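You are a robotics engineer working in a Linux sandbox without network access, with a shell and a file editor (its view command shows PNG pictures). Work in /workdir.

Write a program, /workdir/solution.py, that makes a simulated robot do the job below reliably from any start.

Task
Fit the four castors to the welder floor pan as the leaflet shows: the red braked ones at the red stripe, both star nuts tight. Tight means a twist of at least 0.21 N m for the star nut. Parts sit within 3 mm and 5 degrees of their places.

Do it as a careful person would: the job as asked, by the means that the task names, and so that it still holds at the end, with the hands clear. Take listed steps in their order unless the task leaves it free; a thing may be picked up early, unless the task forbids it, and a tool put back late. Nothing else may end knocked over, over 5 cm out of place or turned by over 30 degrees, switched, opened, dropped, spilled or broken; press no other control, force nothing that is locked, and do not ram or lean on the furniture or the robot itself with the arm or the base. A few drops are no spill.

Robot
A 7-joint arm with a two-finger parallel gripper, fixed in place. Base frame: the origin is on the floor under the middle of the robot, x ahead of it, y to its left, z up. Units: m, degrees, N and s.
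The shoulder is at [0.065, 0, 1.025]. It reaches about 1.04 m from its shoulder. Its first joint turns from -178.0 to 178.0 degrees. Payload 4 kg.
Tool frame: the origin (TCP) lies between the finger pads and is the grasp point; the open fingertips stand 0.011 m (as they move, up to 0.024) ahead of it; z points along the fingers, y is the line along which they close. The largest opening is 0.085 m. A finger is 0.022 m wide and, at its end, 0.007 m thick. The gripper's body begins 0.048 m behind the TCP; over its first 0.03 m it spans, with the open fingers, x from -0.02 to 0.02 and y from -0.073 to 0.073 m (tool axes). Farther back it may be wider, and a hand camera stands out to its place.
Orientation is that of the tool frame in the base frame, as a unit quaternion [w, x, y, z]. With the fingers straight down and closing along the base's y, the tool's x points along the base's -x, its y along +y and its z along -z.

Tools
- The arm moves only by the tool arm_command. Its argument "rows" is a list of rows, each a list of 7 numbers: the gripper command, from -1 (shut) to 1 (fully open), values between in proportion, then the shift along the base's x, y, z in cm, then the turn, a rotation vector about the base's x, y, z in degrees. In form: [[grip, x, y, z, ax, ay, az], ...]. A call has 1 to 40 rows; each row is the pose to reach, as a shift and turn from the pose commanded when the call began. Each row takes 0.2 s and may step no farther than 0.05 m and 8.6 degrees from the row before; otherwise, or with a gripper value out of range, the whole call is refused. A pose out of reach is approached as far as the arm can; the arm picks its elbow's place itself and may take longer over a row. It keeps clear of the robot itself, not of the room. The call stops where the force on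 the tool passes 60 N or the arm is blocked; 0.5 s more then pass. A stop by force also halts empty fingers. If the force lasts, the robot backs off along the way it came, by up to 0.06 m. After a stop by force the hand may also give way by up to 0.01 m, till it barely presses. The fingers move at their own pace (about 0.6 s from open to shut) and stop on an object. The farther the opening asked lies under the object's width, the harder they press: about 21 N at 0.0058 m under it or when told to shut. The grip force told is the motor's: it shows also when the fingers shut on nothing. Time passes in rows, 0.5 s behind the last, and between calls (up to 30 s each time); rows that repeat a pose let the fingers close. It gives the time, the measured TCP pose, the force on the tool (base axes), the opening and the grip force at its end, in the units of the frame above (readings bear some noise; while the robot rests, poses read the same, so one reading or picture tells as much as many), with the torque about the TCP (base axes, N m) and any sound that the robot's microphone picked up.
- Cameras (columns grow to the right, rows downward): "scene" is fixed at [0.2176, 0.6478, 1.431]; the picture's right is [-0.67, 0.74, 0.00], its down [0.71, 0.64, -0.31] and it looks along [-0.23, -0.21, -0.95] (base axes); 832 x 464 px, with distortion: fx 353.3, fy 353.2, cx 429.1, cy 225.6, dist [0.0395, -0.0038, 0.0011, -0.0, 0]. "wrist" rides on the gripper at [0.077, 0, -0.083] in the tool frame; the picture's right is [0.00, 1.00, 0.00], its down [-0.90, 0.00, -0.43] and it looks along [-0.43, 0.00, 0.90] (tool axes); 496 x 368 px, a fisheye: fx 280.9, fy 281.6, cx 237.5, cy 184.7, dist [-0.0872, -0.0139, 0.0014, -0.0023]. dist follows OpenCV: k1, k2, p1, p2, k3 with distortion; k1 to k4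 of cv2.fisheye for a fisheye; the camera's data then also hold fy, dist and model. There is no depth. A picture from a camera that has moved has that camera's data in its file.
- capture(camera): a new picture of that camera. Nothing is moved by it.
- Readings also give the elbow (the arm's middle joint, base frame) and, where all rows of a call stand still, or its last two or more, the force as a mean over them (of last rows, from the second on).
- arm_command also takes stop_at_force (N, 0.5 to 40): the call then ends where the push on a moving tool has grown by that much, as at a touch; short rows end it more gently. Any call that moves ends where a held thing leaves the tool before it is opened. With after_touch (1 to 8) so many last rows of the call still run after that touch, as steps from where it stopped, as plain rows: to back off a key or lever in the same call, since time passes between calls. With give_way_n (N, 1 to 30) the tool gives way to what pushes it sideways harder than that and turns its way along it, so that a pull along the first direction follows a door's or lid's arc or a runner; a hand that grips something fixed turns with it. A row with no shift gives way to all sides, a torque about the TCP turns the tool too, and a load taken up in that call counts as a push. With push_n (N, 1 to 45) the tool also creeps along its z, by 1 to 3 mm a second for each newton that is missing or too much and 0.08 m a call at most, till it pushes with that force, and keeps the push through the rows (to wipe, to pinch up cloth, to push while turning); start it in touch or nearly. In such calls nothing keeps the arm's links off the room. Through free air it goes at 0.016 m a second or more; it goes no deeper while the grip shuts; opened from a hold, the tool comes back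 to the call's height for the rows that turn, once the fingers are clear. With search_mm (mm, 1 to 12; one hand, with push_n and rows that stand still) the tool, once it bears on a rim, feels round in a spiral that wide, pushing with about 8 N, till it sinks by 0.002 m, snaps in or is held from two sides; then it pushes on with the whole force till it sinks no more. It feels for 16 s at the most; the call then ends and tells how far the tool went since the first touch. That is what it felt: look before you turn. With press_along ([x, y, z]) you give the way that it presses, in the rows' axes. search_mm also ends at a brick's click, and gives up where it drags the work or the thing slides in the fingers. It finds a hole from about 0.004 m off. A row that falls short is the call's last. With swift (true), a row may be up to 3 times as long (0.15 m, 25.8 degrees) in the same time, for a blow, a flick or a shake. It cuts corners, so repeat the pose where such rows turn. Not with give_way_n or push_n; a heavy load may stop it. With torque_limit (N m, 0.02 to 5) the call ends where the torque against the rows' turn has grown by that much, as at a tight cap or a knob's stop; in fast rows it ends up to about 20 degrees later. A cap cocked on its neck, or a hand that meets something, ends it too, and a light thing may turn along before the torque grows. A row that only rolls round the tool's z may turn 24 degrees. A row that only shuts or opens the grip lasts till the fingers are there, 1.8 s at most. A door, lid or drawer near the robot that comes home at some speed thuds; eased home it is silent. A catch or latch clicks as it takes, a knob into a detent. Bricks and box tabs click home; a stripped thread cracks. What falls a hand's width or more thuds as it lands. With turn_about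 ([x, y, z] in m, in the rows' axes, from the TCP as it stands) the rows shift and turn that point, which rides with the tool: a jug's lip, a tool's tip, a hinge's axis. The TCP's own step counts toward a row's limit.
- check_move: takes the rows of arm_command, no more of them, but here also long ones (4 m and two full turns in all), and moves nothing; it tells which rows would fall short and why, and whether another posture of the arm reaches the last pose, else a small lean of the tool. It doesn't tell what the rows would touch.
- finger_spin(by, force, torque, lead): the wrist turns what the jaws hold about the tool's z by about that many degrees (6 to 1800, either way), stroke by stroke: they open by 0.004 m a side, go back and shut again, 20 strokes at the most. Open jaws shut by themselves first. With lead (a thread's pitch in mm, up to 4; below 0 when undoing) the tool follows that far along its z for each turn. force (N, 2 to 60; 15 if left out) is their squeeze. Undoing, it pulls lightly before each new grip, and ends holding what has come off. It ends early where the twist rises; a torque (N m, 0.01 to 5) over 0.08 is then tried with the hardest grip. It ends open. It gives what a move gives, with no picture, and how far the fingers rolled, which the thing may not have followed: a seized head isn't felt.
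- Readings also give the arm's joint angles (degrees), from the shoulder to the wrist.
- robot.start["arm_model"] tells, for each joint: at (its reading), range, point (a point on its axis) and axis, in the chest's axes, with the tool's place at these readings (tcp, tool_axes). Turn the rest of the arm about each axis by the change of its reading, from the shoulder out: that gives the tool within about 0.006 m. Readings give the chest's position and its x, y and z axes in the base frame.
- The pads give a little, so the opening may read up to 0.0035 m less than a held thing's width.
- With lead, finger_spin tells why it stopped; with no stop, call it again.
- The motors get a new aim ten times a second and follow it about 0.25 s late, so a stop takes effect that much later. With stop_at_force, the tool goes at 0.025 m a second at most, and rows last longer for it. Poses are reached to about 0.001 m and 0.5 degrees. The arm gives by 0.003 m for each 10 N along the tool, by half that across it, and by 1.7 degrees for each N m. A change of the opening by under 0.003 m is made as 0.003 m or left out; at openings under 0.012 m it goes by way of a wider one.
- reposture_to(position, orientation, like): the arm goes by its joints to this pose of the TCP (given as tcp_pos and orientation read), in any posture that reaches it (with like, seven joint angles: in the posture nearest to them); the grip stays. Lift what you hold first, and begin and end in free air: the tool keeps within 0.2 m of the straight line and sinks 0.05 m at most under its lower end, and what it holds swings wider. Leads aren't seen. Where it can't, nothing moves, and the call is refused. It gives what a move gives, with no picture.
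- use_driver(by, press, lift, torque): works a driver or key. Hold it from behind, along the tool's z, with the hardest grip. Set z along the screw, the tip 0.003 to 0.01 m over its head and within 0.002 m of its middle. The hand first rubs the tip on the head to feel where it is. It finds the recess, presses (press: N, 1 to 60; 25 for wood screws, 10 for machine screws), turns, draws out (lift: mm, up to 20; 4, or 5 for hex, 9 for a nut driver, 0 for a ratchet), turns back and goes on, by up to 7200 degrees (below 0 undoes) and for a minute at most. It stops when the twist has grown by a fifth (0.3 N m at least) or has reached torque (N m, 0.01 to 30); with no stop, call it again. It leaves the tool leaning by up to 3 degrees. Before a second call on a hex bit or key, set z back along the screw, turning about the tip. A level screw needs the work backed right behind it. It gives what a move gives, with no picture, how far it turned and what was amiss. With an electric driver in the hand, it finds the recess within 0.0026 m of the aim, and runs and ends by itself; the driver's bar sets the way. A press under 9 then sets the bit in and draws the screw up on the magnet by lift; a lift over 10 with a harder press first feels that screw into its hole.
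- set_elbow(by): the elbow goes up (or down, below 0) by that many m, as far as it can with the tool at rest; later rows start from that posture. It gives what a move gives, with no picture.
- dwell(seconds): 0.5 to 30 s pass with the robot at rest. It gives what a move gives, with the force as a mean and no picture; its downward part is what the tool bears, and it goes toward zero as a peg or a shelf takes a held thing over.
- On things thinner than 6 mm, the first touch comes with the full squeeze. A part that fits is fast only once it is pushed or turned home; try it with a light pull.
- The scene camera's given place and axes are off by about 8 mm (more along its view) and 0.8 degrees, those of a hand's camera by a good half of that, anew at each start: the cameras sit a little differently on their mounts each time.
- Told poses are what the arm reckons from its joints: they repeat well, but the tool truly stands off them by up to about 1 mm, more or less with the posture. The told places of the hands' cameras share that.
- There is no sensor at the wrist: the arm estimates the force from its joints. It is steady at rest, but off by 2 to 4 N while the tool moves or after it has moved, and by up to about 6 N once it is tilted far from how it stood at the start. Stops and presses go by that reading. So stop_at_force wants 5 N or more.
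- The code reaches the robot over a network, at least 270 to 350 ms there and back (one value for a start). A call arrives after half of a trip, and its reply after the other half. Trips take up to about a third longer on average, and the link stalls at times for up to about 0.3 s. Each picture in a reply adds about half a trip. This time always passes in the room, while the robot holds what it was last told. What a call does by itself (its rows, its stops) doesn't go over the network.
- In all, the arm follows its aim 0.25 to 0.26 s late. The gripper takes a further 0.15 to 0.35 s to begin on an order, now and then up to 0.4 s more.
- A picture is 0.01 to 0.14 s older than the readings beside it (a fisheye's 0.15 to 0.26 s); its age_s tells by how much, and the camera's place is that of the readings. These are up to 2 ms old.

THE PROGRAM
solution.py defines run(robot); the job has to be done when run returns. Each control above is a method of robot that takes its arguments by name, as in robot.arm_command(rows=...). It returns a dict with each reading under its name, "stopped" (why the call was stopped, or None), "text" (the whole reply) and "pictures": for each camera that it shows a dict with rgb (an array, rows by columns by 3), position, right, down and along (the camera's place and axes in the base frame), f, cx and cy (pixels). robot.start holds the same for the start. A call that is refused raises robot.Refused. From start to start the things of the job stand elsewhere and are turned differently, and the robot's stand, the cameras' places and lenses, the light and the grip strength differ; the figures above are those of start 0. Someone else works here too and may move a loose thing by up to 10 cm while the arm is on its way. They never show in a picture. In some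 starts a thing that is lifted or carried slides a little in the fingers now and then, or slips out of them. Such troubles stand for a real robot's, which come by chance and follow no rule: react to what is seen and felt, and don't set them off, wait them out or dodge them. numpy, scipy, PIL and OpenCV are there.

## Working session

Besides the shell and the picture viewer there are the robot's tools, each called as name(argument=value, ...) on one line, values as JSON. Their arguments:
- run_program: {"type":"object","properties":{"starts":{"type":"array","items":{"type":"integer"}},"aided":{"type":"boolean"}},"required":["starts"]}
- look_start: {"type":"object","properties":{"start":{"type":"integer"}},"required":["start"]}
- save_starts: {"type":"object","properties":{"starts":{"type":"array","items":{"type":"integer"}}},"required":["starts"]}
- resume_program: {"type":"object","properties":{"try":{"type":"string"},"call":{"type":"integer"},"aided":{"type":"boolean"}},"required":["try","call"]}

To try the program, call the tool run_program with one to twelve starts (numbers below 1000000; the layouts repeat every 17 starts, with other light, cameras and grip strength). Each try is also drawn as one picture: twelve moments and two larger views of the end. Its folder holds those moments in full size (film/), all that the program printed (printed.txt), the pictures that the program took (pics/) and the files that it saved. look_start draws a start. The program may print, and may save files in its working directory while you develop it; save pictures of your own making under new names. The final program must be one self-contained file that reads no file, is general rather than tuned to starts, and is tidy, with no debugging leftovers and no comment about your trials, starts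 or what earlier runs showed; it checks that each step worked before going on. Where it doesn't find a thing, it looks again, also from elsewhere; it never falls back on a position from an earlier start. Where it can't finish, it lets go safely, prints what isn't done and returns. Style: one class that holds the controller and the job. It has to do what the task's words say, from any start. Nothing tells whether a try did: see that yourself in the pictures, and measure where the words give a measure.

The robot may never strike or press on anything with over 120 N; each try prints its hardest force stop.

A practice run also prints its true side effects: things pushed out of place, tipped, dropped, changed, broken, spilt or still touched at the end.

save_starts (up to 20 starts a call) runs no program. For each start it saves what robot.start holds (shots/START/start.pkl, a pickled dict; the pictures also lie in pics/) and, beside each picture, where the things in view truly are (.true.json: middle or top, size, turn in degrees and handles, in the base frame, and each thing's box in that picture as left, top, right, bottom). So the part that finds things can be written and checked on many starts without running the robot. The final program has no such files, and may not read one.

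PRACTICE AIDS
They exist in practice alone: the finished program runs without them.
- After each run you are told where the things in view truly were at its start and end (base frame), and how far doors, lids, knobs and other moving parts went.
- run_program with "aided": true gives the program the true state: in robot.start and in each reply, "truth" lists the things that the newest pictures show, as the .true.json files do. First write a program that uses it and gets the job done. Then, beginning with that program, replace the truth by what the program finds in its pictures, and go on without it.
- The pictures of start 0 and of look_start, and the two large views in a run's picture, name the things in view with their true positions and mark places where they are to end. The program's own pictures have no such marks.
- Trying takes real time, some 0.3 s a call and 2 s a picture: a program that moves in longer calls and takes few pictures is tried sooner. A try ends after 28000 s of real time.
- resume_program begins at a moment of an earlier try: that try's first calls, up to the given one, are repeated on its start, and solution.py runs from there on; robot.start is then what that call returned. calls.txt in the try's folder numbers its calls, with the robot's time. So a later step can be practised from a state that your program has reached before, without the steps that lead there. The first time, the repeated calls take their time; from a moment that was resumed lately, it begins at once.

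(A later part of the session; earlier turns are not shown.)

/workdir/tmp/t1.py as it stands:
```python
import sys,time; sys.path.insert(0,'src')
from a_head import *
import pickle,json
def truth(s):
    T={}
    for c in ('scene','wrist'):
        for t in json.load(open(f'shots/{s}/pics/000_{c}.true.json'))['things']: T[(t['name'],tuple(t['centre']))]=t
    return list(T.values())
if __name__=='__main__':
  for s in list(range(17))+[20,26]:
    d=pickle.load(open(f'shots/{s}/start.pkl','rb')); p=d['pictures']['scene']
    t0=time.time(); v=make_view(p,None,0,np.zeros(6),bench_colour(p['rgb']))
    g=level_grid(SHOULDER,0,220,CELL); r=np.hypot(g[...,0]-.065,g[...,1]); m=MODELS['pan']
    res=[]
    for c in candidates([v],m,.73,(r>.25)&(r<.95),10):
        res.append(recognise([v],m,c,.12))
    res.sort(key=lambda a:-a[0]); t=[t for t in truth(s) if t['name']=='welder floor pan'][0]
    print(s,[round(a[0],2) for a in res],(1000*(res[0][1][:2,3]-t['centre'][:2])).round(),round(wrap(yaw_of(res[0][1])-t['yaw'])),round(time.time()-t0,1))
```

```bash
cd /workdir && sed -n 1,340p src/c_job.py
```

```text
    def find_pan(self):
        """Looks for the pan with the scene camera and, failing that, with both cameras from elsewhere."""
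        views = [self.view_of("scene", self.robot.capture(camera="scene")["pictures"]["scene"])]
        self.pan = self.spot_pan(views)
        grid = bench_grid(self.bench)
        middle = grid[(mosaic(views, "green", grid) > 0.6) & (np.linalg.norm(grid[..., :2] - SHOULDER[:2], axis=-1) < 0.75)].mean(0)
        for aside in (0, -0.2, 0.2):
            if self.pan is None:
                views = [self.look_from(aimed(middle + aside * direction(azimuth(middle) + 90), 0.38, 0, 25)),
                         self.view_of("scene", self.robot.capture(camera="scene")["pictures"]["scene"])]
                self.pan = self.spot_pan(views)
        if self.pan is None:
            raise RuntimeError("the pan was not found")

    def survey(self):
        """Finds the pan, calibrates the camera on it, and maps the bench round it."""
        self.find_pan()
        middle = self.pan[:3, 3]
        views = [self.look_from(aimed(middle, distance, twist, lean)) for distance, twist, lean in (
            (0.30, 130, 5), (0.24, 60, 0), (0.38, 0, 25), (0.20, 0, 25), (0.24, -60, 0), (0.30, -130, 5))]
        views += self.side_views(1)
        self.calibrate(views)
        self.outline = bench_plan(bench_colours(views, self.bench)[0], self.bench)
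        self.take_stock(self.completed(views))
        self.foreign, self.calibrated = self.clutter, True

    def side_views(self, spread):
        middle = self.pan[:3, 3]
        outward, left = direction(azimuth(middle)), direction(azimuth(middle) + 90)
        return [self.look_from(aimed(middle + a * outward + spread * b * left, 0.33, 0, 25))
                for a, b in ((-0.16, -0.18), (-0.08, 0.2))]

    def completed(self, views):
        """The views, and more of those parts of the bench before and beside the pan that they leave out."""
        grid = bench_grid(self.bench)
        before = np.linalg.norm(grid[..., :2] - SHOULDER[:2], axis=-1) < radius(self.pan[:3, 3])
        for _ in range(3):
            detail = np.max([sample(view.clear, project(view, grid)) * sharpness(view, grid) for view in views], 0)
            blind = ndimage.distance_transform_edt(self.outline.top & before & (self.doubt() == 0) & (detail < LEAST_DETAIL))
            if blind.max() * CELL > 0.012:
                views = views + [self.look_from(aimed(grid.reshape(-1, 3)[blind.argmax()], 0.3, 0, 15))]
        return views

    def look_round(self, spread):
        """Looks at the pan and the bench afresh, beginning with the place where the hand is."""
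        here = at_height(self.tool, self.bench)[:3, 3]
        self.move(drawn_in(at_height(self.tool, max(self.tool[2, 3], self.bench + 0.2))), pace=0.02)
        rests = [rest.pose[:3, 3] for rest in self.lying("washer rest") if self.free_seats("washer")]
        views = [self.look_from(aimed(spot, 0.3, 0, 20)) for spot in [here] + rests]
        views += [self.look_from(aimed(self.pan[:3, 3], 0.33, twist, lean)) for twist, lean in ((60, 5), (-60, 5), (0, 25))]
        if not self.track_pan(views[-1]):
            self.pan = recognise(views[-3:], MODELS["pan"], self.pan, 0.13)[1]
            if not (self.track_pan(views[-1]) or self.track_pan(views[-2])):
                raise RuntimeError("the pan was lost from sight")
        return self.completed(views + self.side_views(spread))

    def take_stock(self, views):
        """Finds the parts that stand as they should, and the heights of all else on the bench."""
        _, bare = bench_colours(views, self.bench)
        earlier, self.loose = [part for part in self.loose if not (part.askew or at_cells(bare, part.pose[:3, 3]))], []
        for name in CASTORS + ("clamp bar", "washer rest", "star nut", "washer"):
            if name == "washer":
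                self.find_washers(views)
            else:
                self.search(name, views, bare)
            for part in earlier:                # what these views do not show is taken to lie where it lay
                if part.name == name and self.missing(name) and self.is_new(part.pose, 0.012 if name == "washer" else 0.03):
                    self.loose.append(part)
        grid, known = bench_grid(self.bench), self.known()
        seen = np.max([sample(without(view, known).clear, project(view, grid)) for view in views], 0) > 0.9
        self.clutter = np.where(seen, ~bare, self.clutter) & self.outline.top
        self.map_clutter()

    def map_clutter(self):
        """What is not a known part counts as an obstacle: the more of the bench it hides, the taller."""
        self.clutter = ndimage.binary_opening(self.clutter & (grown(relief(self.known()), 0.025) == 0))
        behind, rise = self.clutter, 0
        for step in range(30):
            behind = behind & ndimage.shift(self.clutter, step * self.outline.across[1::-1], order=0)
            rise = rise + 2 * CELL * behind
        heights = self.clutter * (self.bench + np.maximum(rise, 0.035))
        self.strange = np.where(self.outline.ends, 2.0, heights).astype(np.float32)

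    def lying(self, name):
        return [part for part in self.loose if part.name == name]

    def missing(self, name):
        """How many parts of a kind are not accounted for."""
        parts = self.loose + self.fitted + [self.held] * bool(self.held)
        return (1 if name == "washer rest" else 2) - sum(part.name == name for part in parts)

    def known(self, *but):
        """The solids of the pan and of the parts on and round it."""
        loose = [part for part in self.loose if not any(part is other for other in but)]
        return (solids(MODELS["pan"], self.pan) + self.on_pan(*but)
                + [s for part in loose for s in solids(MODELS[part.name], part.pose)])

    def on_pan(self, *but):
        fitted = [part for part in self.fitted if not any(part is other for other in but)]
        return [s for part in fitted for s in solids(MODELS[part.name], self.pan @ part.seat)]

    def forget(self, part):
        self.loose = [other for other in self.loose if other is not part]

    def missed(self, what, pose):
        """How often a part of this name, or a grip of this width, was tried here in vain."""
        return sum(tried == what and apart(pose, other) < 0.02 for tried, other in self.misses)

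    def is_new(self, pose, gap=0.02):
        taken = [part.pose for part in self.loose] + [self.pan @ part.seat for part in self.fitted]
        return all(apart(pose, other) > gap for other in taken)

    def doubt(self):
        """A bench map that grows with the distance beyond the ring in which the parts are laid out."""
        return np.maximum(np.linalg.norm(bench_grid(self.bench) - self.pan[:3, 3], axis=-1) - 0.36, 0)

    def search(self, name, views, bare):
        """Adds parts of this kind that stand upright on the bench to the loose ones."""
        model, missing, doubt, found = MODELS[name], self.missing(name), self.doubt(), []
        if not missing:
            return
        inland = (ndimage.binary_erosion if name in CASTORS else ndimage.binary_dilation)(self.outline.top, iterations=2)
        inland &= grown(bare.astype(np.uint8), model.blob + 0.5 * model.height) > 0
        for guess in candidates(views, model, self.bench, inland & (relief(self.known()) == 0), 18, 2 * doubt):
            sure = [pose for score, pose in found if score > 0.62]
            if len(sure) >= missing:
                break
            if any(apart(guess, pose) < 0.4 * model.blob + 0.6 * model.height for pose in sure):
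                continue
            seeing = best_views(views, guess[:3, 3] + model.heart[2] * UP, 3)
            score, pose = recognise(seeing, model, guess, 0.03 if name in CASTORS else 0.016)
            score -= 0.8 * at_cells(doubt, pose[:3, 3]) + 0.25 * at_cells(self.foreign, pose[:3, 3])
            alone = self.is_new(pose) and all(apart(pose, other) > 0.02 for _, other in found)
            likely = score > (0.5 if name in CASTORS else 0.42) and not self.missed(name, pose)
            if likely and alone and at_cells(inland, pose[:3, 3]):
                found.append((score, pose))
        found.sort(key=lambda entry: -entry[0])
        self.loose += [new_part(name, pose, score=score) for score, pose in found[:missing]]

    def free_posts(self):
        """The places on the washers' rest that are free."""
        posts = [rest.pose @ frame((side * REST_SPAN, 0, REST_TOP)) for rest in self.lying("washer rest") for side in (-1, 1)]
        return [post[:3, 3] for post in posts if self.is_new(post)]

    def find_washers(self, views):
        """Looks on their rest and, for any that are not there, on the pan and on the bench."""
        fields = [(rest.pose[:3, 3] + REST_TOP * UP, 0.09, REST_TOP) for rest in self.lying("washer rest")]
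        fields += [(self.pan[:3, 3] + PAN_TOP * UP, 0.17, 0), (self.pan[:3, 3], 0.42, 0)]
        for middle, span, room in fields:
            found = [self.pan @ part.seat for part in self.fitted if part.name == "washer"]
            found = [solids(MODELS["washer"], pose)[0] for pose in found + [part.pose for part in self.lying("washer")]]
            for score, pose in rings([without(view, found) for view in views], middle, span) if self.missing("washer") else []:
                likely = score > 0.58 and abs(self.room_under(pose) - room) < 0.002 and self.missed("washer", pose) < 3
                if likely and self.is_new(pose, 0.012) and self.missing("washer"):
                    self.loose.append(new_part("washer", pose, score=score))

    def past_parts(self, view, name, level=0.5):
        """The view with the known parts bleached, and without the pan's stripe if that could pass for this one."""
        pan = solids(MODELS["pan"], self.pan)
        return without(bleached(view, self.known()[len(pan):], level), pan[1:2] * (MODELS[name].key == "red"))

    def hunt(self, name, views):
        """Takes a close look at the likeliest places for a part that may have fallen anyhow."""
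        floor = np.maximum(relief(solids(MODELS["pan"], self.pan)[:1]), self.bench)
        doubt = 2 * self.doubt() + 0.3 * self.foreign + np.linalg.norm(bench_grid(0)[..., :2] - self.last_held[:2], axis=-1)
        views = [self.past_parts(view, name, 0) for view in views]
        guesses = candidates(views, MODELS[name], floor, self.outline.top, 20, doubt)
        found = []
        while guesses and len(found) < 3 and all(part.score < 0.55 for part in found):
            guess = guesses[0]
            guesses = [other for other in guesses if apart(other, guess) > 0.03]
            if self.missed(name, guess) < 4:
                found.append(self.inspect(name, guess[:3, 3]))
                if found[-1].score < 0.55:
                    self.misses += [(name, guess)] * 2
        self.admit(found)

    def admit(self, found):
        """Adds the best of the inspected parts to the loose ones, if it is credible."""
        self.loose += sorted((part for part in found if part.score > 0.33), key=lambda part: -part.score)[:1]
        self.map_clutter()

    def inspect(self, name, spot):
        """Looks from three sides at a part that may lie anyhow near a spot on the bench or the pan."""
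        model, heart = MODELS[name], spot + 0.7 * MODELS[name].heart[2] * UP
        views = [self.past_parts(self.look_from(self.cruising(aimed(heart, 0.22, twist, lean))), name)
                 for twist, lean in ((70, 0), (-70, 0), (0, 20))]
        score, pose = recognise(views, model, frame(np.r_[spot[:2], self.bench]), 0.03)
        if score < 0.6 or self.room_under(pose) < -0.002 or self.missed(name, pose) > 1:
            under = np.maximum(at_cells(relief(self.known()), level_grid(spot, 0, 1, 0.02)), self.bench)
            score, pose = identify(views, model, heart, np.unique(under.round(3))[:2])
        askew = tilt_of(pose) > 6 or foot_of(model, pose) > self.bench + 0.005 or self.missed(name, pose) > 1
        pose = pose if askew else frame(np.r_[pose[:2, 3], self.bench], yaw_of(pose))
        coloured = [np.average(v.maps[model.key] * v.clear, weights=cover(v, solids(model, pose)) + 1e-9) for v in views]
        score *= ramp(np.mean(coloured), 0.03, 0.12)
        self.inspected(name, views, score, pose, askew)
        return new_part(name, pose, askew=askew, score=score - 0.25 * at_cells(self.foreign, heart_of(model, pose)))

    def locate(self, view, name, near):
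        """Measures a part at a known height near a pose. Gives its pose and how far a castor's fork is swivelled."""
        model = MODELS[name]
        if name == "washer":
            score, rough = (rings([view], near[:3, 3], 0.01) + [(0, near)])[0]
        else:
            score, rough = match([view], model, turns_of(near, np.arange(-12, 13, 3) if model.period else [0]), 0.01, 0.001)
        pose, share, count = fit_level(view, model, rough, 2, 3)
        self.log("measure", view, name, pose, score, share, count, near)
        if score < 0.4 or share < 0.3 or score + share < 0.9:
            raise RuntimeError(f"the {name} is not where it was")
        return frame(pose[:3, 3], yaw_of(pose)), wrap(yaw_of(rough) - yaw_of(pose)) * (name in CASTORS)

    def track_pan(self, view):
        """Measures the pan afresh, past the parts that hide it."""
        model = MODELS["pan"]
        view = without(view, self.on_pan())
        score, rough = match([view], model, turns_of(self.pan, (-2, 0, 2)), 0.012, 0.002)
        fits = [fit([view], model, start, (3, 3, 1.5, 0.15, 0.15, 1.5)) for start in (self.pan, rough)]
        pose, share, count = max(fits, key=lambda entry: entry[2])
        self.log("pan", view, "pan", pose, score, share, count, self.pan)
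        if share < 0.55 or count < 40:
            return False
        self.pan = frame(pose[:3, 3], yaw_of(pose))
        return True

    def track_hold(self, view):
        """Checks that the part is still held, and follows it if it has slid in the fingers."""
        part = self.held
        model, was = MODELS[part.name], self.tool @ part.hold
        if not self.holding():
            raise RuntimeError(f"the {part.name} left the fingers")
        turn, spans = 2 if model.period else 0.02, (3, 2, 1.5, 1.2)
        starts = [shifted(was, slide * MM * way) for slide in range(-2, 13, 2) for way in (-UP, self.tool[:3, 2])]
        starts += turns_of(was, (-3, 3, -6, 6, -9, 9, -12, 12) * bool(model.period))
        others = (fit([view], model, start, (0.4, 0.4, 1, 0.1, 0.1, turn), spans) for start in starts)
        first = fit([view], model, was, (0.8, 0.8, 0.5, 0.1, 0.1, turn), spans)
        pose, share, count = bettered(first, others, 0.9)
        first = first[1]
        self.log("hold", view, part.name, pose, first, share, count, was)
        part.hold = np.linalg.inv(self.tool) @ pose

    def holding(self):
        return self.held is not None and abs(self.opening - self.held.width) < 0.004

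    # ------------------------------------------------------------ planning

    def obstacles(self, *but):
        """Height maps of all that the hand may meet, grown by more and more, each with a price."""
        heights = np.maximum(self.strange, relief(self.known(*but)))
        return [(grown(heights, by), price) for by, price in ((0, 40), (0.005, 3), (0.01, 1.2), (0.02, 0.4))]

    def awkwardness(self, tool, points, obstacles, hover=HOVER):
        """The cost of working at a pose: none in easy reach and free air, infinite out of reach."""
        reach, twist = stretch(shifted(tool, hover * UP)), abs(twist_of(tool))
        if reach > WRIST_RANGE[1] or stretch(tool) < WRIST_RANGE[0] or twist > 160 or bend_of(tool) < LEAST_BEND:
            return np.inf
        points = place(tool, points)
        high = points[:, 2] - self.bench
        if high.min() < -0.001 or high[np.linalg.norm(points - tool[:3, 3], axis=1) > 0.07].min() < 0.02:
            return np.inf
        cost = 3 * ramp(twist, 50, 160) ** 2 + ramp(reach, 0.69, WRIST_RANGE[1])
        return cost + next((price for heights, price in obstacles if (points[:, 2] < at_cells(heights, points)).any()), 0)

    def room_under(self, pose):
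        """How far the bench or the pan lies under a part."""
        x, y, z = place(np.linalg.inv(self.pan), pose[:3, 3])
        return z - PAN_TOP if abs(x) < 0.13 and abs(y) < 0.1 else pose[2, 3] - self.bench

    def plan(self, part, start, goals, obstacles, steady=True):
        """The cheapest way to take a part from the start to one of the goals."""
        best, shapes = SimpleNamespace(cost=30.0, grip=None), {}
        for grip in grips(part.name, self.room_under(start)):
            if grip.cost >= best.cost or (steady and not grip.steady):
                continue
            if grip.width not in shapes:
                shapes[grip.width] = np.vstack([hand_points(grip.width), hand_points(grip.width + PLAY)])
            points = shapes[grip.width]
            cost = grip.cost + self.awkwardness(start @ grip.tool, points, obstacles)
            for goal in goals if cost < best.cost else []:
                total = cost + self.awkwardness(shifted(goal @ grip.tool, 0.007 * UP), points, obstacles)
                if total < best.cost:
                    best = SimpleNamespace(cost=total, grip=grip, goal=goal, part=part)
        return best

    def free_seats(self, name):
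        taken = [part.seat for part in self.fitted if part.name == name]
        return [seat for seat in seats(name) if all(apart(seat, other) > 0.01 for other in taken)]

    def spare_spot(self, near, obstacles):
        """A roomy place on the bench, in easy reach."""
        room = ndimage.distance_transform_edt(self.outline.top & (obstacles[0][0] == 0)) * CELL
        grid = bench_grid(self.bench)
        reach = np.linalg.norm(grid[..., :2] - SHOULDER[:2], axis=-1)
        worth = np.minimum(room, 0.09) - 0.5 * np.maximum(np.abs(reach - 0.52) - 0.08, 0)
        return grid.reshape(-1, 3)[np.argmax(worth - 0.02 * np.linalg.norm(grid - near[:3, 3], axis=-1))]

    def plan_fitting(self, part):
        """Straight to a free seat if the arm can do so at ease, else by way of a spot on the bench or the rest."""
        obstacles = self.obstacles(part)
        goals = [self.pan @ pose for seat in self.free_seats(part.name) for pose in alike(part.name, seat)]
        best = self.plan(part, part.pose, goals, obstacles)
        best.seat = np.linalg.inv(self.pan) @ best.goal if best.grip else None
        if best.cost > 7:
            spots = self.free_posts() if part.name == "washer" else [self.spare_spot(part.pose, obstacles)]
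            for spot, yaw in itertools.product(spots, range(0, 360, 30)):
                first = self.plan(part, part.pose, [frame(spot, yaw)], obstacles, steady=False)
                if first.cost + 2 < best.cost:
                    first.cost += 2 + self.plan(part, frame(spot, yaw), goals, obstacles).cost
                    first.seat = None
                    best = min(best, first, key=lambda way: way.cost)
        return best

    def plan_righting(self, part):
        """The cheapest grip on a part that lies askew, and the tool pose at which it is to be set down."""
        model, obstacles, ways = MODELS[part.name], self.obstacles(part), []
        spot, heart = self.spare_spot(part.pose, obstacles), heart_of(model, part.pose)
        floor = max(foot_of(model, part.pose), heart[2] - self.room_under(frame(heart)))
        for grip in righting_grips(part.name, part.pose, floor):
            points = hand_points(grip.width + PLAY)
            cost = grip.cost + self.awkwardness(grip.tool, points, obstacles) + 4 * self.missed(grip.width, grip.tool)
            for twist in grip.twists if cost < 30 else []:
                end = tool_frame(spot, azimuth(spot) - 180 + twist, grip.end)
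                end = shifted(end, spot - np.r_[heart_of(model, end @ grip.hold)[:2], foot_of(model, end @ grip.hold)])
                ways.append((cost + self.awkwardness(shifted(end, 0.003 * UP), points, obstacles), grip, end))
        cost, grip, end = min(ways + [(30, None, None)], key=lambda way: way[0])
        if grip is None:
            raise RuntimeError(f"the fallen {part.name} cannot be reached")
        print("righting: cost", round(cost, 1), "width", grip.width, "leans", round(lean_of(grip.tool)), grip.end)
        return grip, end

    # ------------------------------------------------------------ handling

    def hand_and_load(self):
        return np.vstack([hand_points(self.opening)] + (solids(MODELS[self.held.name], self.held.hold) if self.held else []))

    def cruising(self, tool):
        """The pose raised until the hand and what it holds pass over all the parts."""
        lowest = place(tool, self.hand_and_load())[:, 2].min()
        return drawn_in(shifted(tool, max(0, self.bench + CRUISE - lowest) * UP), WRIST_RANGE[1])

    def skimming(self, poses):
```

```bash
cd /workdir && sed -n 341,680p src/c_job.py
```

```text
        """The path, led no higher than is needed to clear what stands under it."""
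        heights = grown(np.maximum(self.strange, relief(self.known())), 0.025)
        heights = np.clip(heights + CLEARANCE, self.bench + 0.03, self.bench + CRUISE)
        poses, body, now = [self.tool] + poses, self.hand_and_load(), self.tool[2, 3]
        needs = [pose[2, 3] + (at_cells(heights, place(pose, body)) - place(pose, body)[:, 2]).max() for pose in poses]
        gaps = np.abs(np.subtract.outer(range(len(poses)), range(len(poses))))
        levels = np.maximum((needs - 0.015 * np.maximum(gaps - 1, 0)).max(1), now - 0.015 * gaps[0])
        rise = np.linspace(now, levels[0], int(np.ceil((levels[0] - now) / 0.02)) + 1)[1:]
        return [at_height(self.tool, z) for z in rise] + list(map(at_height, poses[1:], levels[1:]))

    def travel(self, target):
        """Goes to above the target; long turns are made in the middle of the reach, with little lean."""
        self.unflip()
        stops, loaded = [self.tool, target], self.held is not None
        if abs(twist_of(target) - twist_of(self.tool)) > 50:
            stops[1:1] = [swung(pose, self.hub(pose[2, 3]), 15) for pose in stops]
        for stop in map(self.cruising, stops[loaded:]):
            if not self.move(stop, pace=0.03, skim=loaded):
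                raise RuntimeError(f"the arm did not get through ({self.reply['stopped']})")
            self.raise_elbow()

    def hover(self, target, width):
        self.width = width + PLAY
        self.travel(shifted(target, HOVER * UP))
        self.move(shifted(target, HOVER * UP), rest=2)

    def grasp(self, part, target, width):
        """Goes down round the part and shuts the fingers; for a washer that lies flat they slide on the ground."""
        self.move(shifted(target, 0.04 * UP))
        if part.name == "washer" and self.room_under(part.pose) < WASHER:
            self.jaws(width + 0.005)
            self.move(shifted(target, 0.006 * UP), pace=0.01, rest=1, stop_at_force=10)
            self.move(shifted(target, -0.006 * UP), pace=0.001, stop_at_force=5)
            self.send([self.tool] * 3, push_n=4)
            self.width = 0.0
            self.send([self.tool] * 5, push_n=4)
        else:
            if self.move(target, pace=0.005, rest=1, stop_at_force=10):
                self.settle(target)
            elif not part.askew or self.tool[2, 3] > target[2, 3] + 0.005:
                raise RuntimeError(f"the fingers met something on the way to the {part.name}")
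            self.jaws(0.0)
            self.send([self.tool] * 2)
        if abs(self.opening - width) > (0.011 if part.askew else 0.004):
            raise RuntimeError(f"the fingers missed the {part.name}")

    def lift(self, part, hold):
        self.held, part.hold, part.width = part, hold, self.opening
        if not self.move(shifted(self.tool, 0.03 * UP), pace=0.01):
            raise RuntimeError(f"the {part.name} could not be lifted ({self.reply['stopped']})")

    def pick(self, part, grip):
        """Measures a part from close by, grips it, sees how it lies in the fingers, and lifts it."""
        self.hover(part.pose @ grip.tool, grip.width)
        self.forget(part)
        self.misses.append((part.name, part.pose))
        pose, swivel = self.locate(self.look(), part.name, part.pose)
        if abs(swivel) < 10:
            self.grasp(part, pose @ grip.tool, grip.width)
        else:                                   # pressed down, the plate stays while the fork is turned in line with it
            print("SWIVEL", round(swivel))
            self.grasp(part, pose @ frame(yaw=swivel) @ grip.tool, grip.width)
            self.move(shifted(self.tool, -0.0015 * UP))
            self.move(shifted(pose @ grip.tool, -0.0015 * UP), rest=1)
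        self.misses.pop()
        view, was = self.look(), pose
        pose, share, count = fit_level(view, MODELS[part.name], pose, 1.5, 2)
        self.log("grasp", view, part.name, pose, self.opening, share, count, was)
        self.lift(part, np.linalg.inv(self.tool) @ pose)

    def set_right(self, part):
        """Takes a part that lies askew to a clear spot on the bench and stands it up there."""
        grip, end = self.plan_righting(part)
        self.hover(grip.tool, grip.width)
        self.forget(part)
        self.misses.append((grip.width, grip.tool))
        self.grasp(part, grip.tool, grip.width)
        self.lift(part, grip.hold)
        self.travel(end)
        self.lower_to(shifted(end, -0.006 * UP))
        spot = np.r_[heart_of(MODELS[part.name], end @ grip.hold)[:2], self.bench]
        self.misses = [(tried, pose) for tried, pose in self.misses if tried != part.name or apart(pose, frame(spot)) > 0.04]
        self.admit([self.inspect(part.name, spot)])

    def carrying_to(self, pose):
        """The tool pose that brings the held part to this pose."""
        tool = pose @ np.linalg.inv(self.held.hold)
        tool = tool_frame(tool[:3, 3], yaw_of(tool), lean_of(tool))
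        return shifted(tool, pose[:3, 3] - (tool @ self.held.hold)[:3, 3])

    def height_over(self, pose):
        return (self.tool @ self.held.hold)[2, 3] - pose[2, 3]

    def let_go(self):
        self.jaws(self.opening + PLAY)
        self.send([self.tool])
        self.held = None
        self.move(shifted(self.tool, HOVER * UP), pace=0.015, rest=2)

    def lower_to(self, tool):
        """Goes down until the held part touches, and lets go."""
        self.move(shifted(tool, 0.026 * UP))
        self.move(tool, pace=0.002, stop_at_force=7)
        self.let_go()

    def set_down(self, pose):
        part = self.held
        self.travel(self.carrying_to(pose))
        self.send([self.tool] * 2)
        self.track_hold(self.look())
        self.lower_to(self.carrying_to(shifted(pose, -0.001 * UP)))
        self.loose.append(new_part(part.name, pose))

    def put_by(self):
        """Sets the held part down where it can be taken afresh: a washer on its rest, all else on the bench."""
        spot = (self.free_posts() * (self.held.name == "washer") + [self.spare_spot(self.tool, self.obstacles())])[0]
        self.set_down(frame(spot, yaw_of(tool_frame(spot, azimuth(spot) - 180) @ self.held.hold)))

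    def line_up(self, seat, entry):
        """Brings the held part to just over its pins or stud, measuring it and the pan on the way."""
        self.travel(self.carrying_to(self.pan @ seat))
        self.send([self.tool] * 2)
        for clearance in (0.008, 0.002):
            view = self.look()
            self.track_hold(view)
            if not self.track_pan(self.past_hand(view)):
                raise RuntimeError("the pan is not where it was")
            above = self.carrying_to(shifted(self.pan @ seat, (entry + clearance) * UP))
            self.move(at_height(above, self.tool[2, 3]))
            self.move(above, pace=0.01, rest=2)
        self.settle(above)

    def put_on(self, seat):
        """Lowers the held part on to its pins or stud, feeling for them if need be, and lets go once it is down."""
        part = self.held
        entry = PIN if part.name in CASTORS else STUD_TOP - seat[2, 3]
        for _ in range(3):
            self.line_up(seat, entry)
            goal = self.pan @ seat
            overhang = (self.tool @ part.hold)[2, 3] - lowest_tip(self.tool, self.opening)
            end = {"washer": max(0.0, overhang), "star nut": THREAD}.get(part.name, 0.0)
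            self.move(self.carrying_to(shifted(goal, (end - (0.001 if end else 0.008)) * UP)), pace=0.001, stop_at_force=7)
            print(part.name, "down: height", round(self.height_over(goal) / MM, 1), "end", round(end / MM, 1), bool(self.reply["stopped"]))
            if self.holding() and self.height_over(goal) > end + 0.002:
                self.send([self.tool] * 5, push_n=8, search_mm=3, press_along=[0, 0, -1])
                print("SEARCHED", part.name, round(self.height_over(goal) / MM, 1), self.reply["stopped"])
            if not self.holding() or self.height_over(goal) < end + 0.003:
                break
            self.move(shifted(self.tool, 0.012 * UP), pace=0.005)
        else:
            raise RuntimeError(f"the {part.name} does not go on")
        self.let_go()
        if not self.confirm(self.look(), part.name, seat):
            raise RuntimeError(f"the {part.name} does not sit in its place")

    def confirm(self, view, name, seat):
        """Counts a part as fitted if the view shows it at the seat."""
        part = new_part(name, seat=seat)
        self.fitted.append(part)
        if self.sits(view, part, THREAD * (name == "star nut")):
            return True
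        self.fitted.pop()
        return False

    def sits(self, view, part, raised=0.0):
        self.track_pan(view)
        model, expected = MODELS[part.name], shifted(self.pan @ part.seat, raised * UP)
        pose, share, count = fit_level(view, model, expected, 2, 3)
        score, _ = match([view], model, [pose], 0, 0.001)
        self.log("sits", view, part.name, pose, score, share, count, expected)
        turned = abs(wrap(yaw_of(pose) - yaw_of(expected)))
        return score > 0.15 and share > 0.35 and apart(pose, expected) < 0.002 and turned < 3

    # ------------------------------------------------------------ tightening

    def round_nut(self, nut, grip, heading):
        return frame(nut.pose[:3, 3], heading) @ grip

    def plan_strokes(self, nut):
        """The least leaning grip with which a stroke is in reach and in the clear, and the stroke's first heading."""
        stack = [part for part in self.fitted if apart(part.seat, nut.seat) < 0.01]
        obstacles = self.obstacles(*stack)
        points = np.vstack([hand_points(WIDTHS["star nut"] + extra) for extra in (0, NUT_PLAY)])
        headings = azimuth(nut.pose[:3, 3]) - 180 + np.arange(120, -121, -TURN_STEP)
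        ways = []
        for grip in map(turning_grip, range(0, 41, 5)):
            costs = [self.awkwardness(self.round_nut(nut, grip, heading), points, obstacles, 0.02) for heading in headings]
            worst = ndimage.maximum_filter1d(costs, round(SWEEP / TURN_STEP) + 1, mode="constant", cval=np.inf)
            worst += lean_of(grip) / 15 + np.abs(headings - headings.mean()) / 300
            ways.append((worst.min(), grip, headings[worst.argmin()] + SWEEP / 2))
        cost, grip, first = min(ways, key=lambda way: way[0])
        print("strokes: cost", round(cost, 1), "lean", round(lean_of(grip)), "twist", round(first - SWEEP / 2 - headings.mean()))
        if cost > 30:
            raise RuntimeError("there is no room to turn the star nut")
        return grip, first

    def twist_felt(self, nut):
        """The torque on the hand about the nut's axis."""
        arm = self.tool[:3, 3] - nut.pose[:3, 3]
        return (self.reply["ft_torque"] + np.cross(arm, self.reply["ft_force"]))[2]

    def stroke(self, nut, grip, first, last, press):
        """Swings back, grips the nut as hard as the hand can, turns it and lets go. Gives the torque at the end."""
        def arc(start, end, sink):
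            steps = np.linspace(0, 1, int(abs(end - start) / TURN_STEP) + 2)[1:]
            return [shifted(self.round_nut(nut, grip, start + k * (end - start)), sink(k) * UP) for k in steps]
        lead = PITCH * (first - last) / 360 + press
        back = arc(first + wrap(yaw_of(self.tool) - first), first, lambda k: k * lead)
        back += back[-1:]
        forth = back[-1:] * 2 + arc(first, last, lambda k: (1 - k) * lead)
        self.send(back + forth, [self.width] * len(back) + [0.0] * len(forth))
        if self.reply["stopped"] or abs(self.opening - WIDTHS["star nut"]) > 0.004:
            raise RuntimeError(f"the star nut could not be turned ({self.reply['stopped']})")
        borne = self.twist_felt(nut)
        self.jaws(self.width)
        return borne - self.twist_felt(nut)

    def tighten(self, nut):
        """Runs the nut down and goes on until it has repeatedly borne more than the torque asked."""
        nut.pose = self.pan @ nut.seat          # kept through the strokes, as the fingers draw the pan to it
        grip, first = self.plan_strokes(nut)
        self.width = WIDTHS["star nut"] + NUT_PLAY
        self.travel(self.round_nut(nut, grip, first))
        self.move(shifted(self.round_nut(nut, grip, first), 0.035 * UP), pace=0.02)
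        if not self.move(self.round_nut(nut, grip, first), pace=0.005, stop_at_force=10):
            raise RuntimeError("the fingers met something on the way to the star nut")
        sweep = SWEEP
        while not bears(nut.felt):
            count = len(nut.felt)
            if count >= MOST_STROKES:
                raise RuntimeError("the star nut does not get tight")
            if count % 6 == 5:
                self.raise_elbow()
                if not self.track_pan(self.look()) or apart(self.pan @ nut.seat, nut.pose) > 0.01:
                    raise RuntimeError("the pan is not where it was")
            nut.felt.append(self.stroke(nut, grip, first, first - sweep, 0.001 * (count < 4)))
            if count > RUN_DOWN and nut.felt[-1] < TIGHT:       # the pads hold best on some parts of the lobes
                sweep = sweep - 5 if sweep > 25 else SWEEP
        print("TURNED", len(nut.felt), np.round(nut.felt[RUN_DOWN - 3:], 2))
        self.move(shifted(self.tool, HOVER * UP), pace=0.015, rest=2)
        nut.tight = self.sits(self.look(), nut)
        if not nut.tight:
            nut.felt = [0.0] * len(nut.felt)
            raise RuntimeError("the star nut is stiff but not down")

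    # ------------------------------------------------------------ the job

    def fit_one(self, name):
        """Takes the handiest part of a kind to its seat, or to a spot from where it gets there."""
        if not self.lying(name):
            raise RuntimeError(f"no {name} was found")
        way = min(map(self.plan_fitting, self.lying(name)), key=lambda way: way.cost)
        if way.grip is None:
            raise RuntimeError(f"no {name} can be reached")
        print(name, "cost", round(way.cost, 1), "lean", round(lean_of(way.grip.tool)), "twists",
              round(twist_of(way.part.pose @ way.grip.tool)), round(twist_of(way.goal @ way.grip.tool)),
              "staged" * (way.seat is None))
        self.pick(way.part, way.grip)
        if way.seat is None:
            self.set_down(way.goal)
        else:
            self.put_on(way.seat)

    def next_kind(self):
        return next((name for name in ORDER if self.free_seats(name)), None)

    def slack_nuts(self):
        return [part for part in self.fitted if part.name == "star nut" and not part.tight]

    def left_to_do(self):
        return ([f"fit a {name}" for name in ORDER for _ in self.free_seats(name)]
                + ["tighten a star nut"] * len(self.slack_nuts() + self.free_seats("star nut")))

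    def free_hand(self):
        """Opens the fingers unless they hold a loose part."""
        if not self.holding():
            self.held = None
            self.jaws(max(self.opening, WIDTHS["washer"]) + PLAY / 2)

    def recover(self):
        """After a setback: frees the hand, and finds out how things stand."""
        self.free_hand()
        views = self.look_round(1 + 0.4 * (self.setbacks % 3 == 2))
        self.take_stock(views)
        if self.held:
            self.put_by()
        name = self.next_kind()
        for seat in self.free_seats(name) if name else []:
            if self.missing(name) and apart(self.pan @ seat, frame(self.last_held)) < 0.04:
                self.confirm(self.look_from(self.cruising(aimed((self.pan @ seat)[:3, 3], 0.17, 0, 15))), name, seat)
        if name and name != "washer" and self.missing(name):
            self.hunt(name, views)

    def next_step(self):
        """The step that is due, or None if there is nothing more that can be done."""
        fallen = [part for part in self.loose if part.askew]
        nuts = [nut for nut in self.slack_nuts() if len(nut.felt) < MOST_STROKES]
        if not self.calibrated:
            return self.survey
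        if self.astray:
            return self.recover
        if fallen:
            return lambda: self.set_right(fallen[0])
        if nuts:
            return lambda: self.tighten(nuts[0])
        return (lambda: self.fit_one(self.next_kind())) if self.next_kind() else None

    def attempt(self, step):
        try:
            step()
            self.astray = False
        except (RuntimeError, ValueError, cv2.error, self.robot.Refused) as problem:
            print("SETBACK", round(self.reply["time_s"]), problem)
            self.setbacks, self.astray = self.setbacks + 1, True

    def withdraw(self):
        """Sets down whatever is still held, right where it is, and lifts the hand clear."""
        self.free_hand()
        if self.held:
            self.move(at_height(self.tool, self.bench), pace=0.005, stop_at_force=7)
            self.let_go()
        self.move(drawn_in(shifted(self.tool, 0.08 * UP)))

    def work(self):
        for _ in range(MOST_STEPS):
            step = self.next_step()
            if step is None or self.setbacks >= MOST_SETBACKS:
                break
            self.attempt(step)
        if self.holding():
            self.attempt(self.put_by)
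        self.attempt(self.withdraw)
        print("NOT DONE: " + ", ".join(self.left_to_do()) if self.left_to_do() else "DONE")
```

```bash
cd /workdir && cat tmp/lg.sh tmp/sb.sh; ls runs | tail -14; W=120 sh tmp/lg.sh 034_start75 | head -70
```

```text
for d in "$@"; do echo "== $d"; grep -v "^  [0-9]\|^felt\|^stock\| down: \| cost .* twists \|^SETBACK [0-9]* dropped" /workdir/runs/$d/log.txt | cut -c1-${W:-130}; done
# context before each distinct setback
for d in "$@"; do echo "== $d"; awk -v N=${N:-2} '{l[NR]=$0} /^SETBACK|^CRASH/{k=$3 $4 $5 $6 $7; if(c[k]++<'${M:-2}'){for(i=NR-N;i<=NR;i++) print l[i]}}' /workdir/runs/$d/log.txt | cut -c1-${W:-118}; done
029_start50
030_start71
034_start120
034_start60
034_start62
034_start64
034_start66
034_start67
034_start68
034_start71
034_start72
034_start73
034_start74
034_start75
== 034_start75
  stop: 200 stopped in row 7: the held thing left the tool; the commanded pose is now the measured one
SETBACK 200 the arm did not get through (stopped in row 7: the held thing left the tool; the commanded pose is now the m
SETBACK 273 the plain castor is not where it was
INSPECT 24 t365 plain  sc 0.59 askew False tilt 0 foot 0 err [-1.4  0.6  0.6] true tilt 0
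SETBACK 397 the plain castor is not where it was
INSPECT 29 t485 plain  sc 0.59 askew True tilt 0 foot -2 err [-1.4  0.6 -1. ] true tilt 0
righting: cost 0.0 width 0.0497 leans 0 0
INSPECT 30 t562 plain  sc 0.76 askew False tilt 0 foot 0 err [-0.9 -1.5  0.6] true tilt 0
SETBACK 588 the pan is not where it was
strokes: cost 1.2 lean 0 twist 0
TURNED 50 [-0.02  0.07 -0.01  0.06  0.2   0.35  0.4 ]
strokes: cost 1.9 lean 0 twist -45
TURNED 50 [ 0.04  0.13  0.04 -0.01  0.11  0.4   0.32]
DONE
```

```bash
cd /workdir && head -12 runs/034_start73/log.txt; head -20 runs/034_start73/calls.txt | cut -c1-160; ls runs/034_start73/pics | head -20
```

```text
SETBACK 58 the pan was not found
stock 0 [('braked', np.float64(0.75)), ('braked', np.float64(0.7)), ('plain ', np.float64(0.72)), ('plain ', np.float64(0.7)), ('clamp ', np.float64(0.72)), ('clamp ', np.float64(0.64)), ('washer', np.float64(0.72)), ('star n', np.float64(0.69)), ('star n', np.float64(0.61)), ('washer', np.float32(0.81)), ('washer', np.float32(0.8))]
braked castor cost 0.0 lean 0 twists 31 33 
  1 t170 measure braked sc 0.792 sh 0.83 n 123.60336812826296 d [-0.2 -0.9 -0. ] -1.9 err [-0.2 -0.9  1.2]
  2 t182 grasp braked sc 0.030 sh 0.77 n 49.84741963531877 d [ 0.2  0.2 -0. ] -0.1 err [ 0.  -0.6  1.2]
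  3 t190 hold braked sc 0.627 sh 0.63 n 27.041974442376965 d [-0.   0.1 -0.4] 0.4 err [-0.2 -1.1  1.6]
  4 t190 pan pan sc 0.922 sh 0.98 n 202.42267192704392 d [0.1 0.1 0.4] -0.1 err [-0.6 -0.7  1.6]
  5 t199 hold braked sc 0.721 sh 0.72 n 40.2697607365396 d [-0.   0.1 -0.2] -0.6 err [ 0.2 -1.2  1.4]
  6 t199 pan pan sc 0.926 sh 0.97 n 156.16247384851957 d [0.1 0.  0.2] 0.0 err [-0.5 -0.7  1.8]
braked castor down: height -0.2 end 0.0 True
  7 t218 pan pan sc 0.909 sh 0.97 n 246.56432113305038 d [ 0.1 -0.1 -0.4] 0.0 err [ 0.7 -0.7  1.4]
  8 t218 sits braked sc 0.347 sh 0.71 n 54.107246412153735 d [-0.4 -0.1 -0. ] -0.2 err [-0.  -1.1  1.4]
1 0.2 s capture
2 10.4 s arm_command
3 12.4 s arm_command
4 14.5 s arm_command
5 14.8 s capture
6 15.4 s capture
7 36.6 s arm_command
8 37.0 s capture
9 37.5 s capture
10 58.2 s arm_command
11 58.5 s capture
12 59.1 s capture
13 76.4 s capture
14 87.9 s arm_command
15 88.2 s capture
16 88.7 s capture
17 96.3 s arm_command
18 98.3 s arm_command
19 100.5 s arm_command
20 100.8 s capture
000_scene.json
000_scene.png
000_wrist.json
000_wrist.png
001_scene.json
001_scene.png
006_wrist.json
006_wrist.png
007_scene.json
007_scene.png
010_wrist.json
010_wrist.png
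011_scene.json
011_scene.png
014_wrist.json
014_wrist.png
015_scene.json
015_scene.png
016_scene.json
016_scene.png
```

```bash
cd /workdir && python - <<'E'
import cv2, numpy as np
d='runs/034_start73/pics/'
ims=[cv2.imread(d+n+'.png') for n in ('001_scene','007_scene','011_scene','015_scene')]
w=[cv2.imread(d+n+'.png') for n in ('006_wrist','010_wrist','014_wrist')]
top=np.vstack([np.hstack(ims[:2]),np.hstack(ims[2:])])
bot=np.hstack(w); bot=np.pad(bot,((0,0),(0,top.shape[1]-bot.shape[1]),(0,0)))
cv2.imwrite('tmp/m.png',np.vstack([top,bot]))
E
sed -n '/t2[0-9][0-9]/,/SETBACK 588/p' runs/034_start75/log.txt | cut -c1-130 | head -50; cat tmp/off.py
```

```text
  19 t225 pan pan sc 0.862 sh 1.00 n 291.7577994444306 d [-0.1 -0.1 -0.9] -0.1 err [-0.9 -0.4  0.8]
stock 19 [('plain ', np.float64(0.68)), ('plain ', np.float64(0.52)), ('clamp ', np.float64(0.75)), ('clamp ', np.float64(0.62)), 
plain castor cost 0.7 lean 10 twists -72 -2 
  20 t273 measure plain  sc 0.389 sh 0.72 n 66.16694047594753 d [ 1.7 -1.6 -0. ] 2.0 err [-0.3 -0.6  1.1]
SETBACK 273 the plain castor is not where it was
  21 t301 pan pan sc 0.856 sh 0.99 n 318.7762391876959 d [-0.2  0.   0.2] -0.0 err [-1.1 -0.3  1. ]
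stock 21 [('plain ', np.float64(0.69)), ('clamp ', np.float64(0.72)), ('clamp ', np.float64(0.65)), ('washer', np.float64(0.84)), 
  22 t342 pan pan sc 0.853 sh 0.99 n 289.02022613076235 d [-0.   0.3 -0.5] 0.1 err [-1.1 -0.   0.5]
  23 t342 sits plain  sc -0.225 sh 0.13 n 15.633596292805054 d [ 0.2 -0.1 -0. ] -0.3 err [-56.7  50.   20.5]
INSPECT 24 t365 plain  sc 0.59 askew False tilt 0 foot 0 err [-1.4  0.6  0.6] true tilt 0
plain castor cost 0.5 lean 5 twists -67 -2 
  25 t397 measure plain  sc 0.397 sh 0.73 n 50.17193663984397 d [ 0.9 -0.4 -0. ] -0.2 err [-0.4 -0.5  1.1]
SETBACK 397 the plain castor is not where it was
  26 t423 pan pan sc 0.852 sh 1.00 n 327.97697071451347 d [ 0.1 -0.4  0.3] -0.1 err [-1.  -0.4  0.8]
stock 26 [('plain ', np.float64(0.69)), ('clamp ', np.float64(0.73)), ('clamp ', np.float64(0.63)), ('washer', np.float64(0.84)), 
  27 t464 pan pan sc 0.846 sh 0.99 n 282.3003691214573 d [-0.   0.1 -0. ] 0.0 err [-1.  -0.2  0.7]
  28 t464 sits plain  sc -0.225 sh 0.18 n 16.79647889066962 d [ 0.1 -0.2  0. ] 0.3 err [-56.8  49.6  20.7]
INSPECT 29 t485 plain  sc 0.59 askew True tilt 0 foot -2 err [-1.4  0.6 -1. ] true tilt 0
righting: cost 0.0 width 0.0497 leans 0 0
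INSPECT 30 t562 plain  sc 0.76 askew False tilt 0 foot 0 err [-0.9 -1.5  0.6] true tilt 0
plain castor cost 0.0 lean 0 twists 42 -2 
  31 t569 measure plain  sc 0.809 sh 0.61 n 62.26008258708116 d [-0.2  0.6 -0. ] -2.7 err [-0.2 -0.4  1.1]
  32 t581 grasp plain  sc 0.030 sh 0.65 n 49.80064960971069 d [-0.1  0.7 -0. ] 0.4 err [-0.3 -0.7  0.1]
  33 t588 hold plain  sc 0.073 sh 0.33 n 30.445267329469193 d [-0.1 -0.3  0.5] 15.4 err [ 3.8  7.9 24.2]
  34 t588 pan pan sc 0.269 sh 0.14 n 30.773612298161957 d [-2.1  0.9  0.3] 1.4 err [ -0.1 -39.3   1. ]
SETBACK 588 the pan is not where it was
import sys,time; sys.path.insert(0,'/workdir/src'); sys.path.insert(0,'/workdir'); sys.path.insert(0,'/workdir/tmp')
from a_head import *
import pickle,json
from t1 import truth
from lib import grid as tile, save
def revive(d,mount):
    v=SimpleNamespace(**d); v.tool=frame(v.told_position); v.tool[:3,:3]=v.told_axes.T@CAMERA_AXES; v.tool=v.tool@frame(-CAMERA_IN_TOOL); b=bench_colour(v.rgb)
    if b is None: b=np.log([80.,115,100])
    remount(v,mount); v.clear=clear_pixels(v); v.maps=colour_maps(v.rgb,b)
    v.light=np.float32(np.minimum(v.rgb/np.exp(b),2.2)**1.4)
    return v
def survey(s,run='007'):
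    d=pickle.load(open(f'/workdir/runs/{run}_start{s}/survey.pkl','rb'))
    return d['mount'],d['pan'],[revive(w,d['mount']) for w in d['views']]
def overlay(v,model,pose,scale=3,half=None,col=(255,0,255)):
    im=cv2.resize(v.rgb,None,fx=scale,fy=scale,interpolation=cv2.INTER_CUBIC)
    p,_,_=edge_points(v,model,pose); px=(project(v,place(pose,p))+.5)*scale-.5
    for x,y in px: cv2.circle(im,(int(round(x)),int(round(y))),1,col,-1) if half is None else cv2.circle(im,(int(round(x)),int(round(y))),0,col,-1)
    if half:
        c=px.mean(0); im=cv2.getRectSubPix(im,(2*half,2*half),(float(round(c[0]))-.5,float(round(c[1]))-.5))
    return im
```

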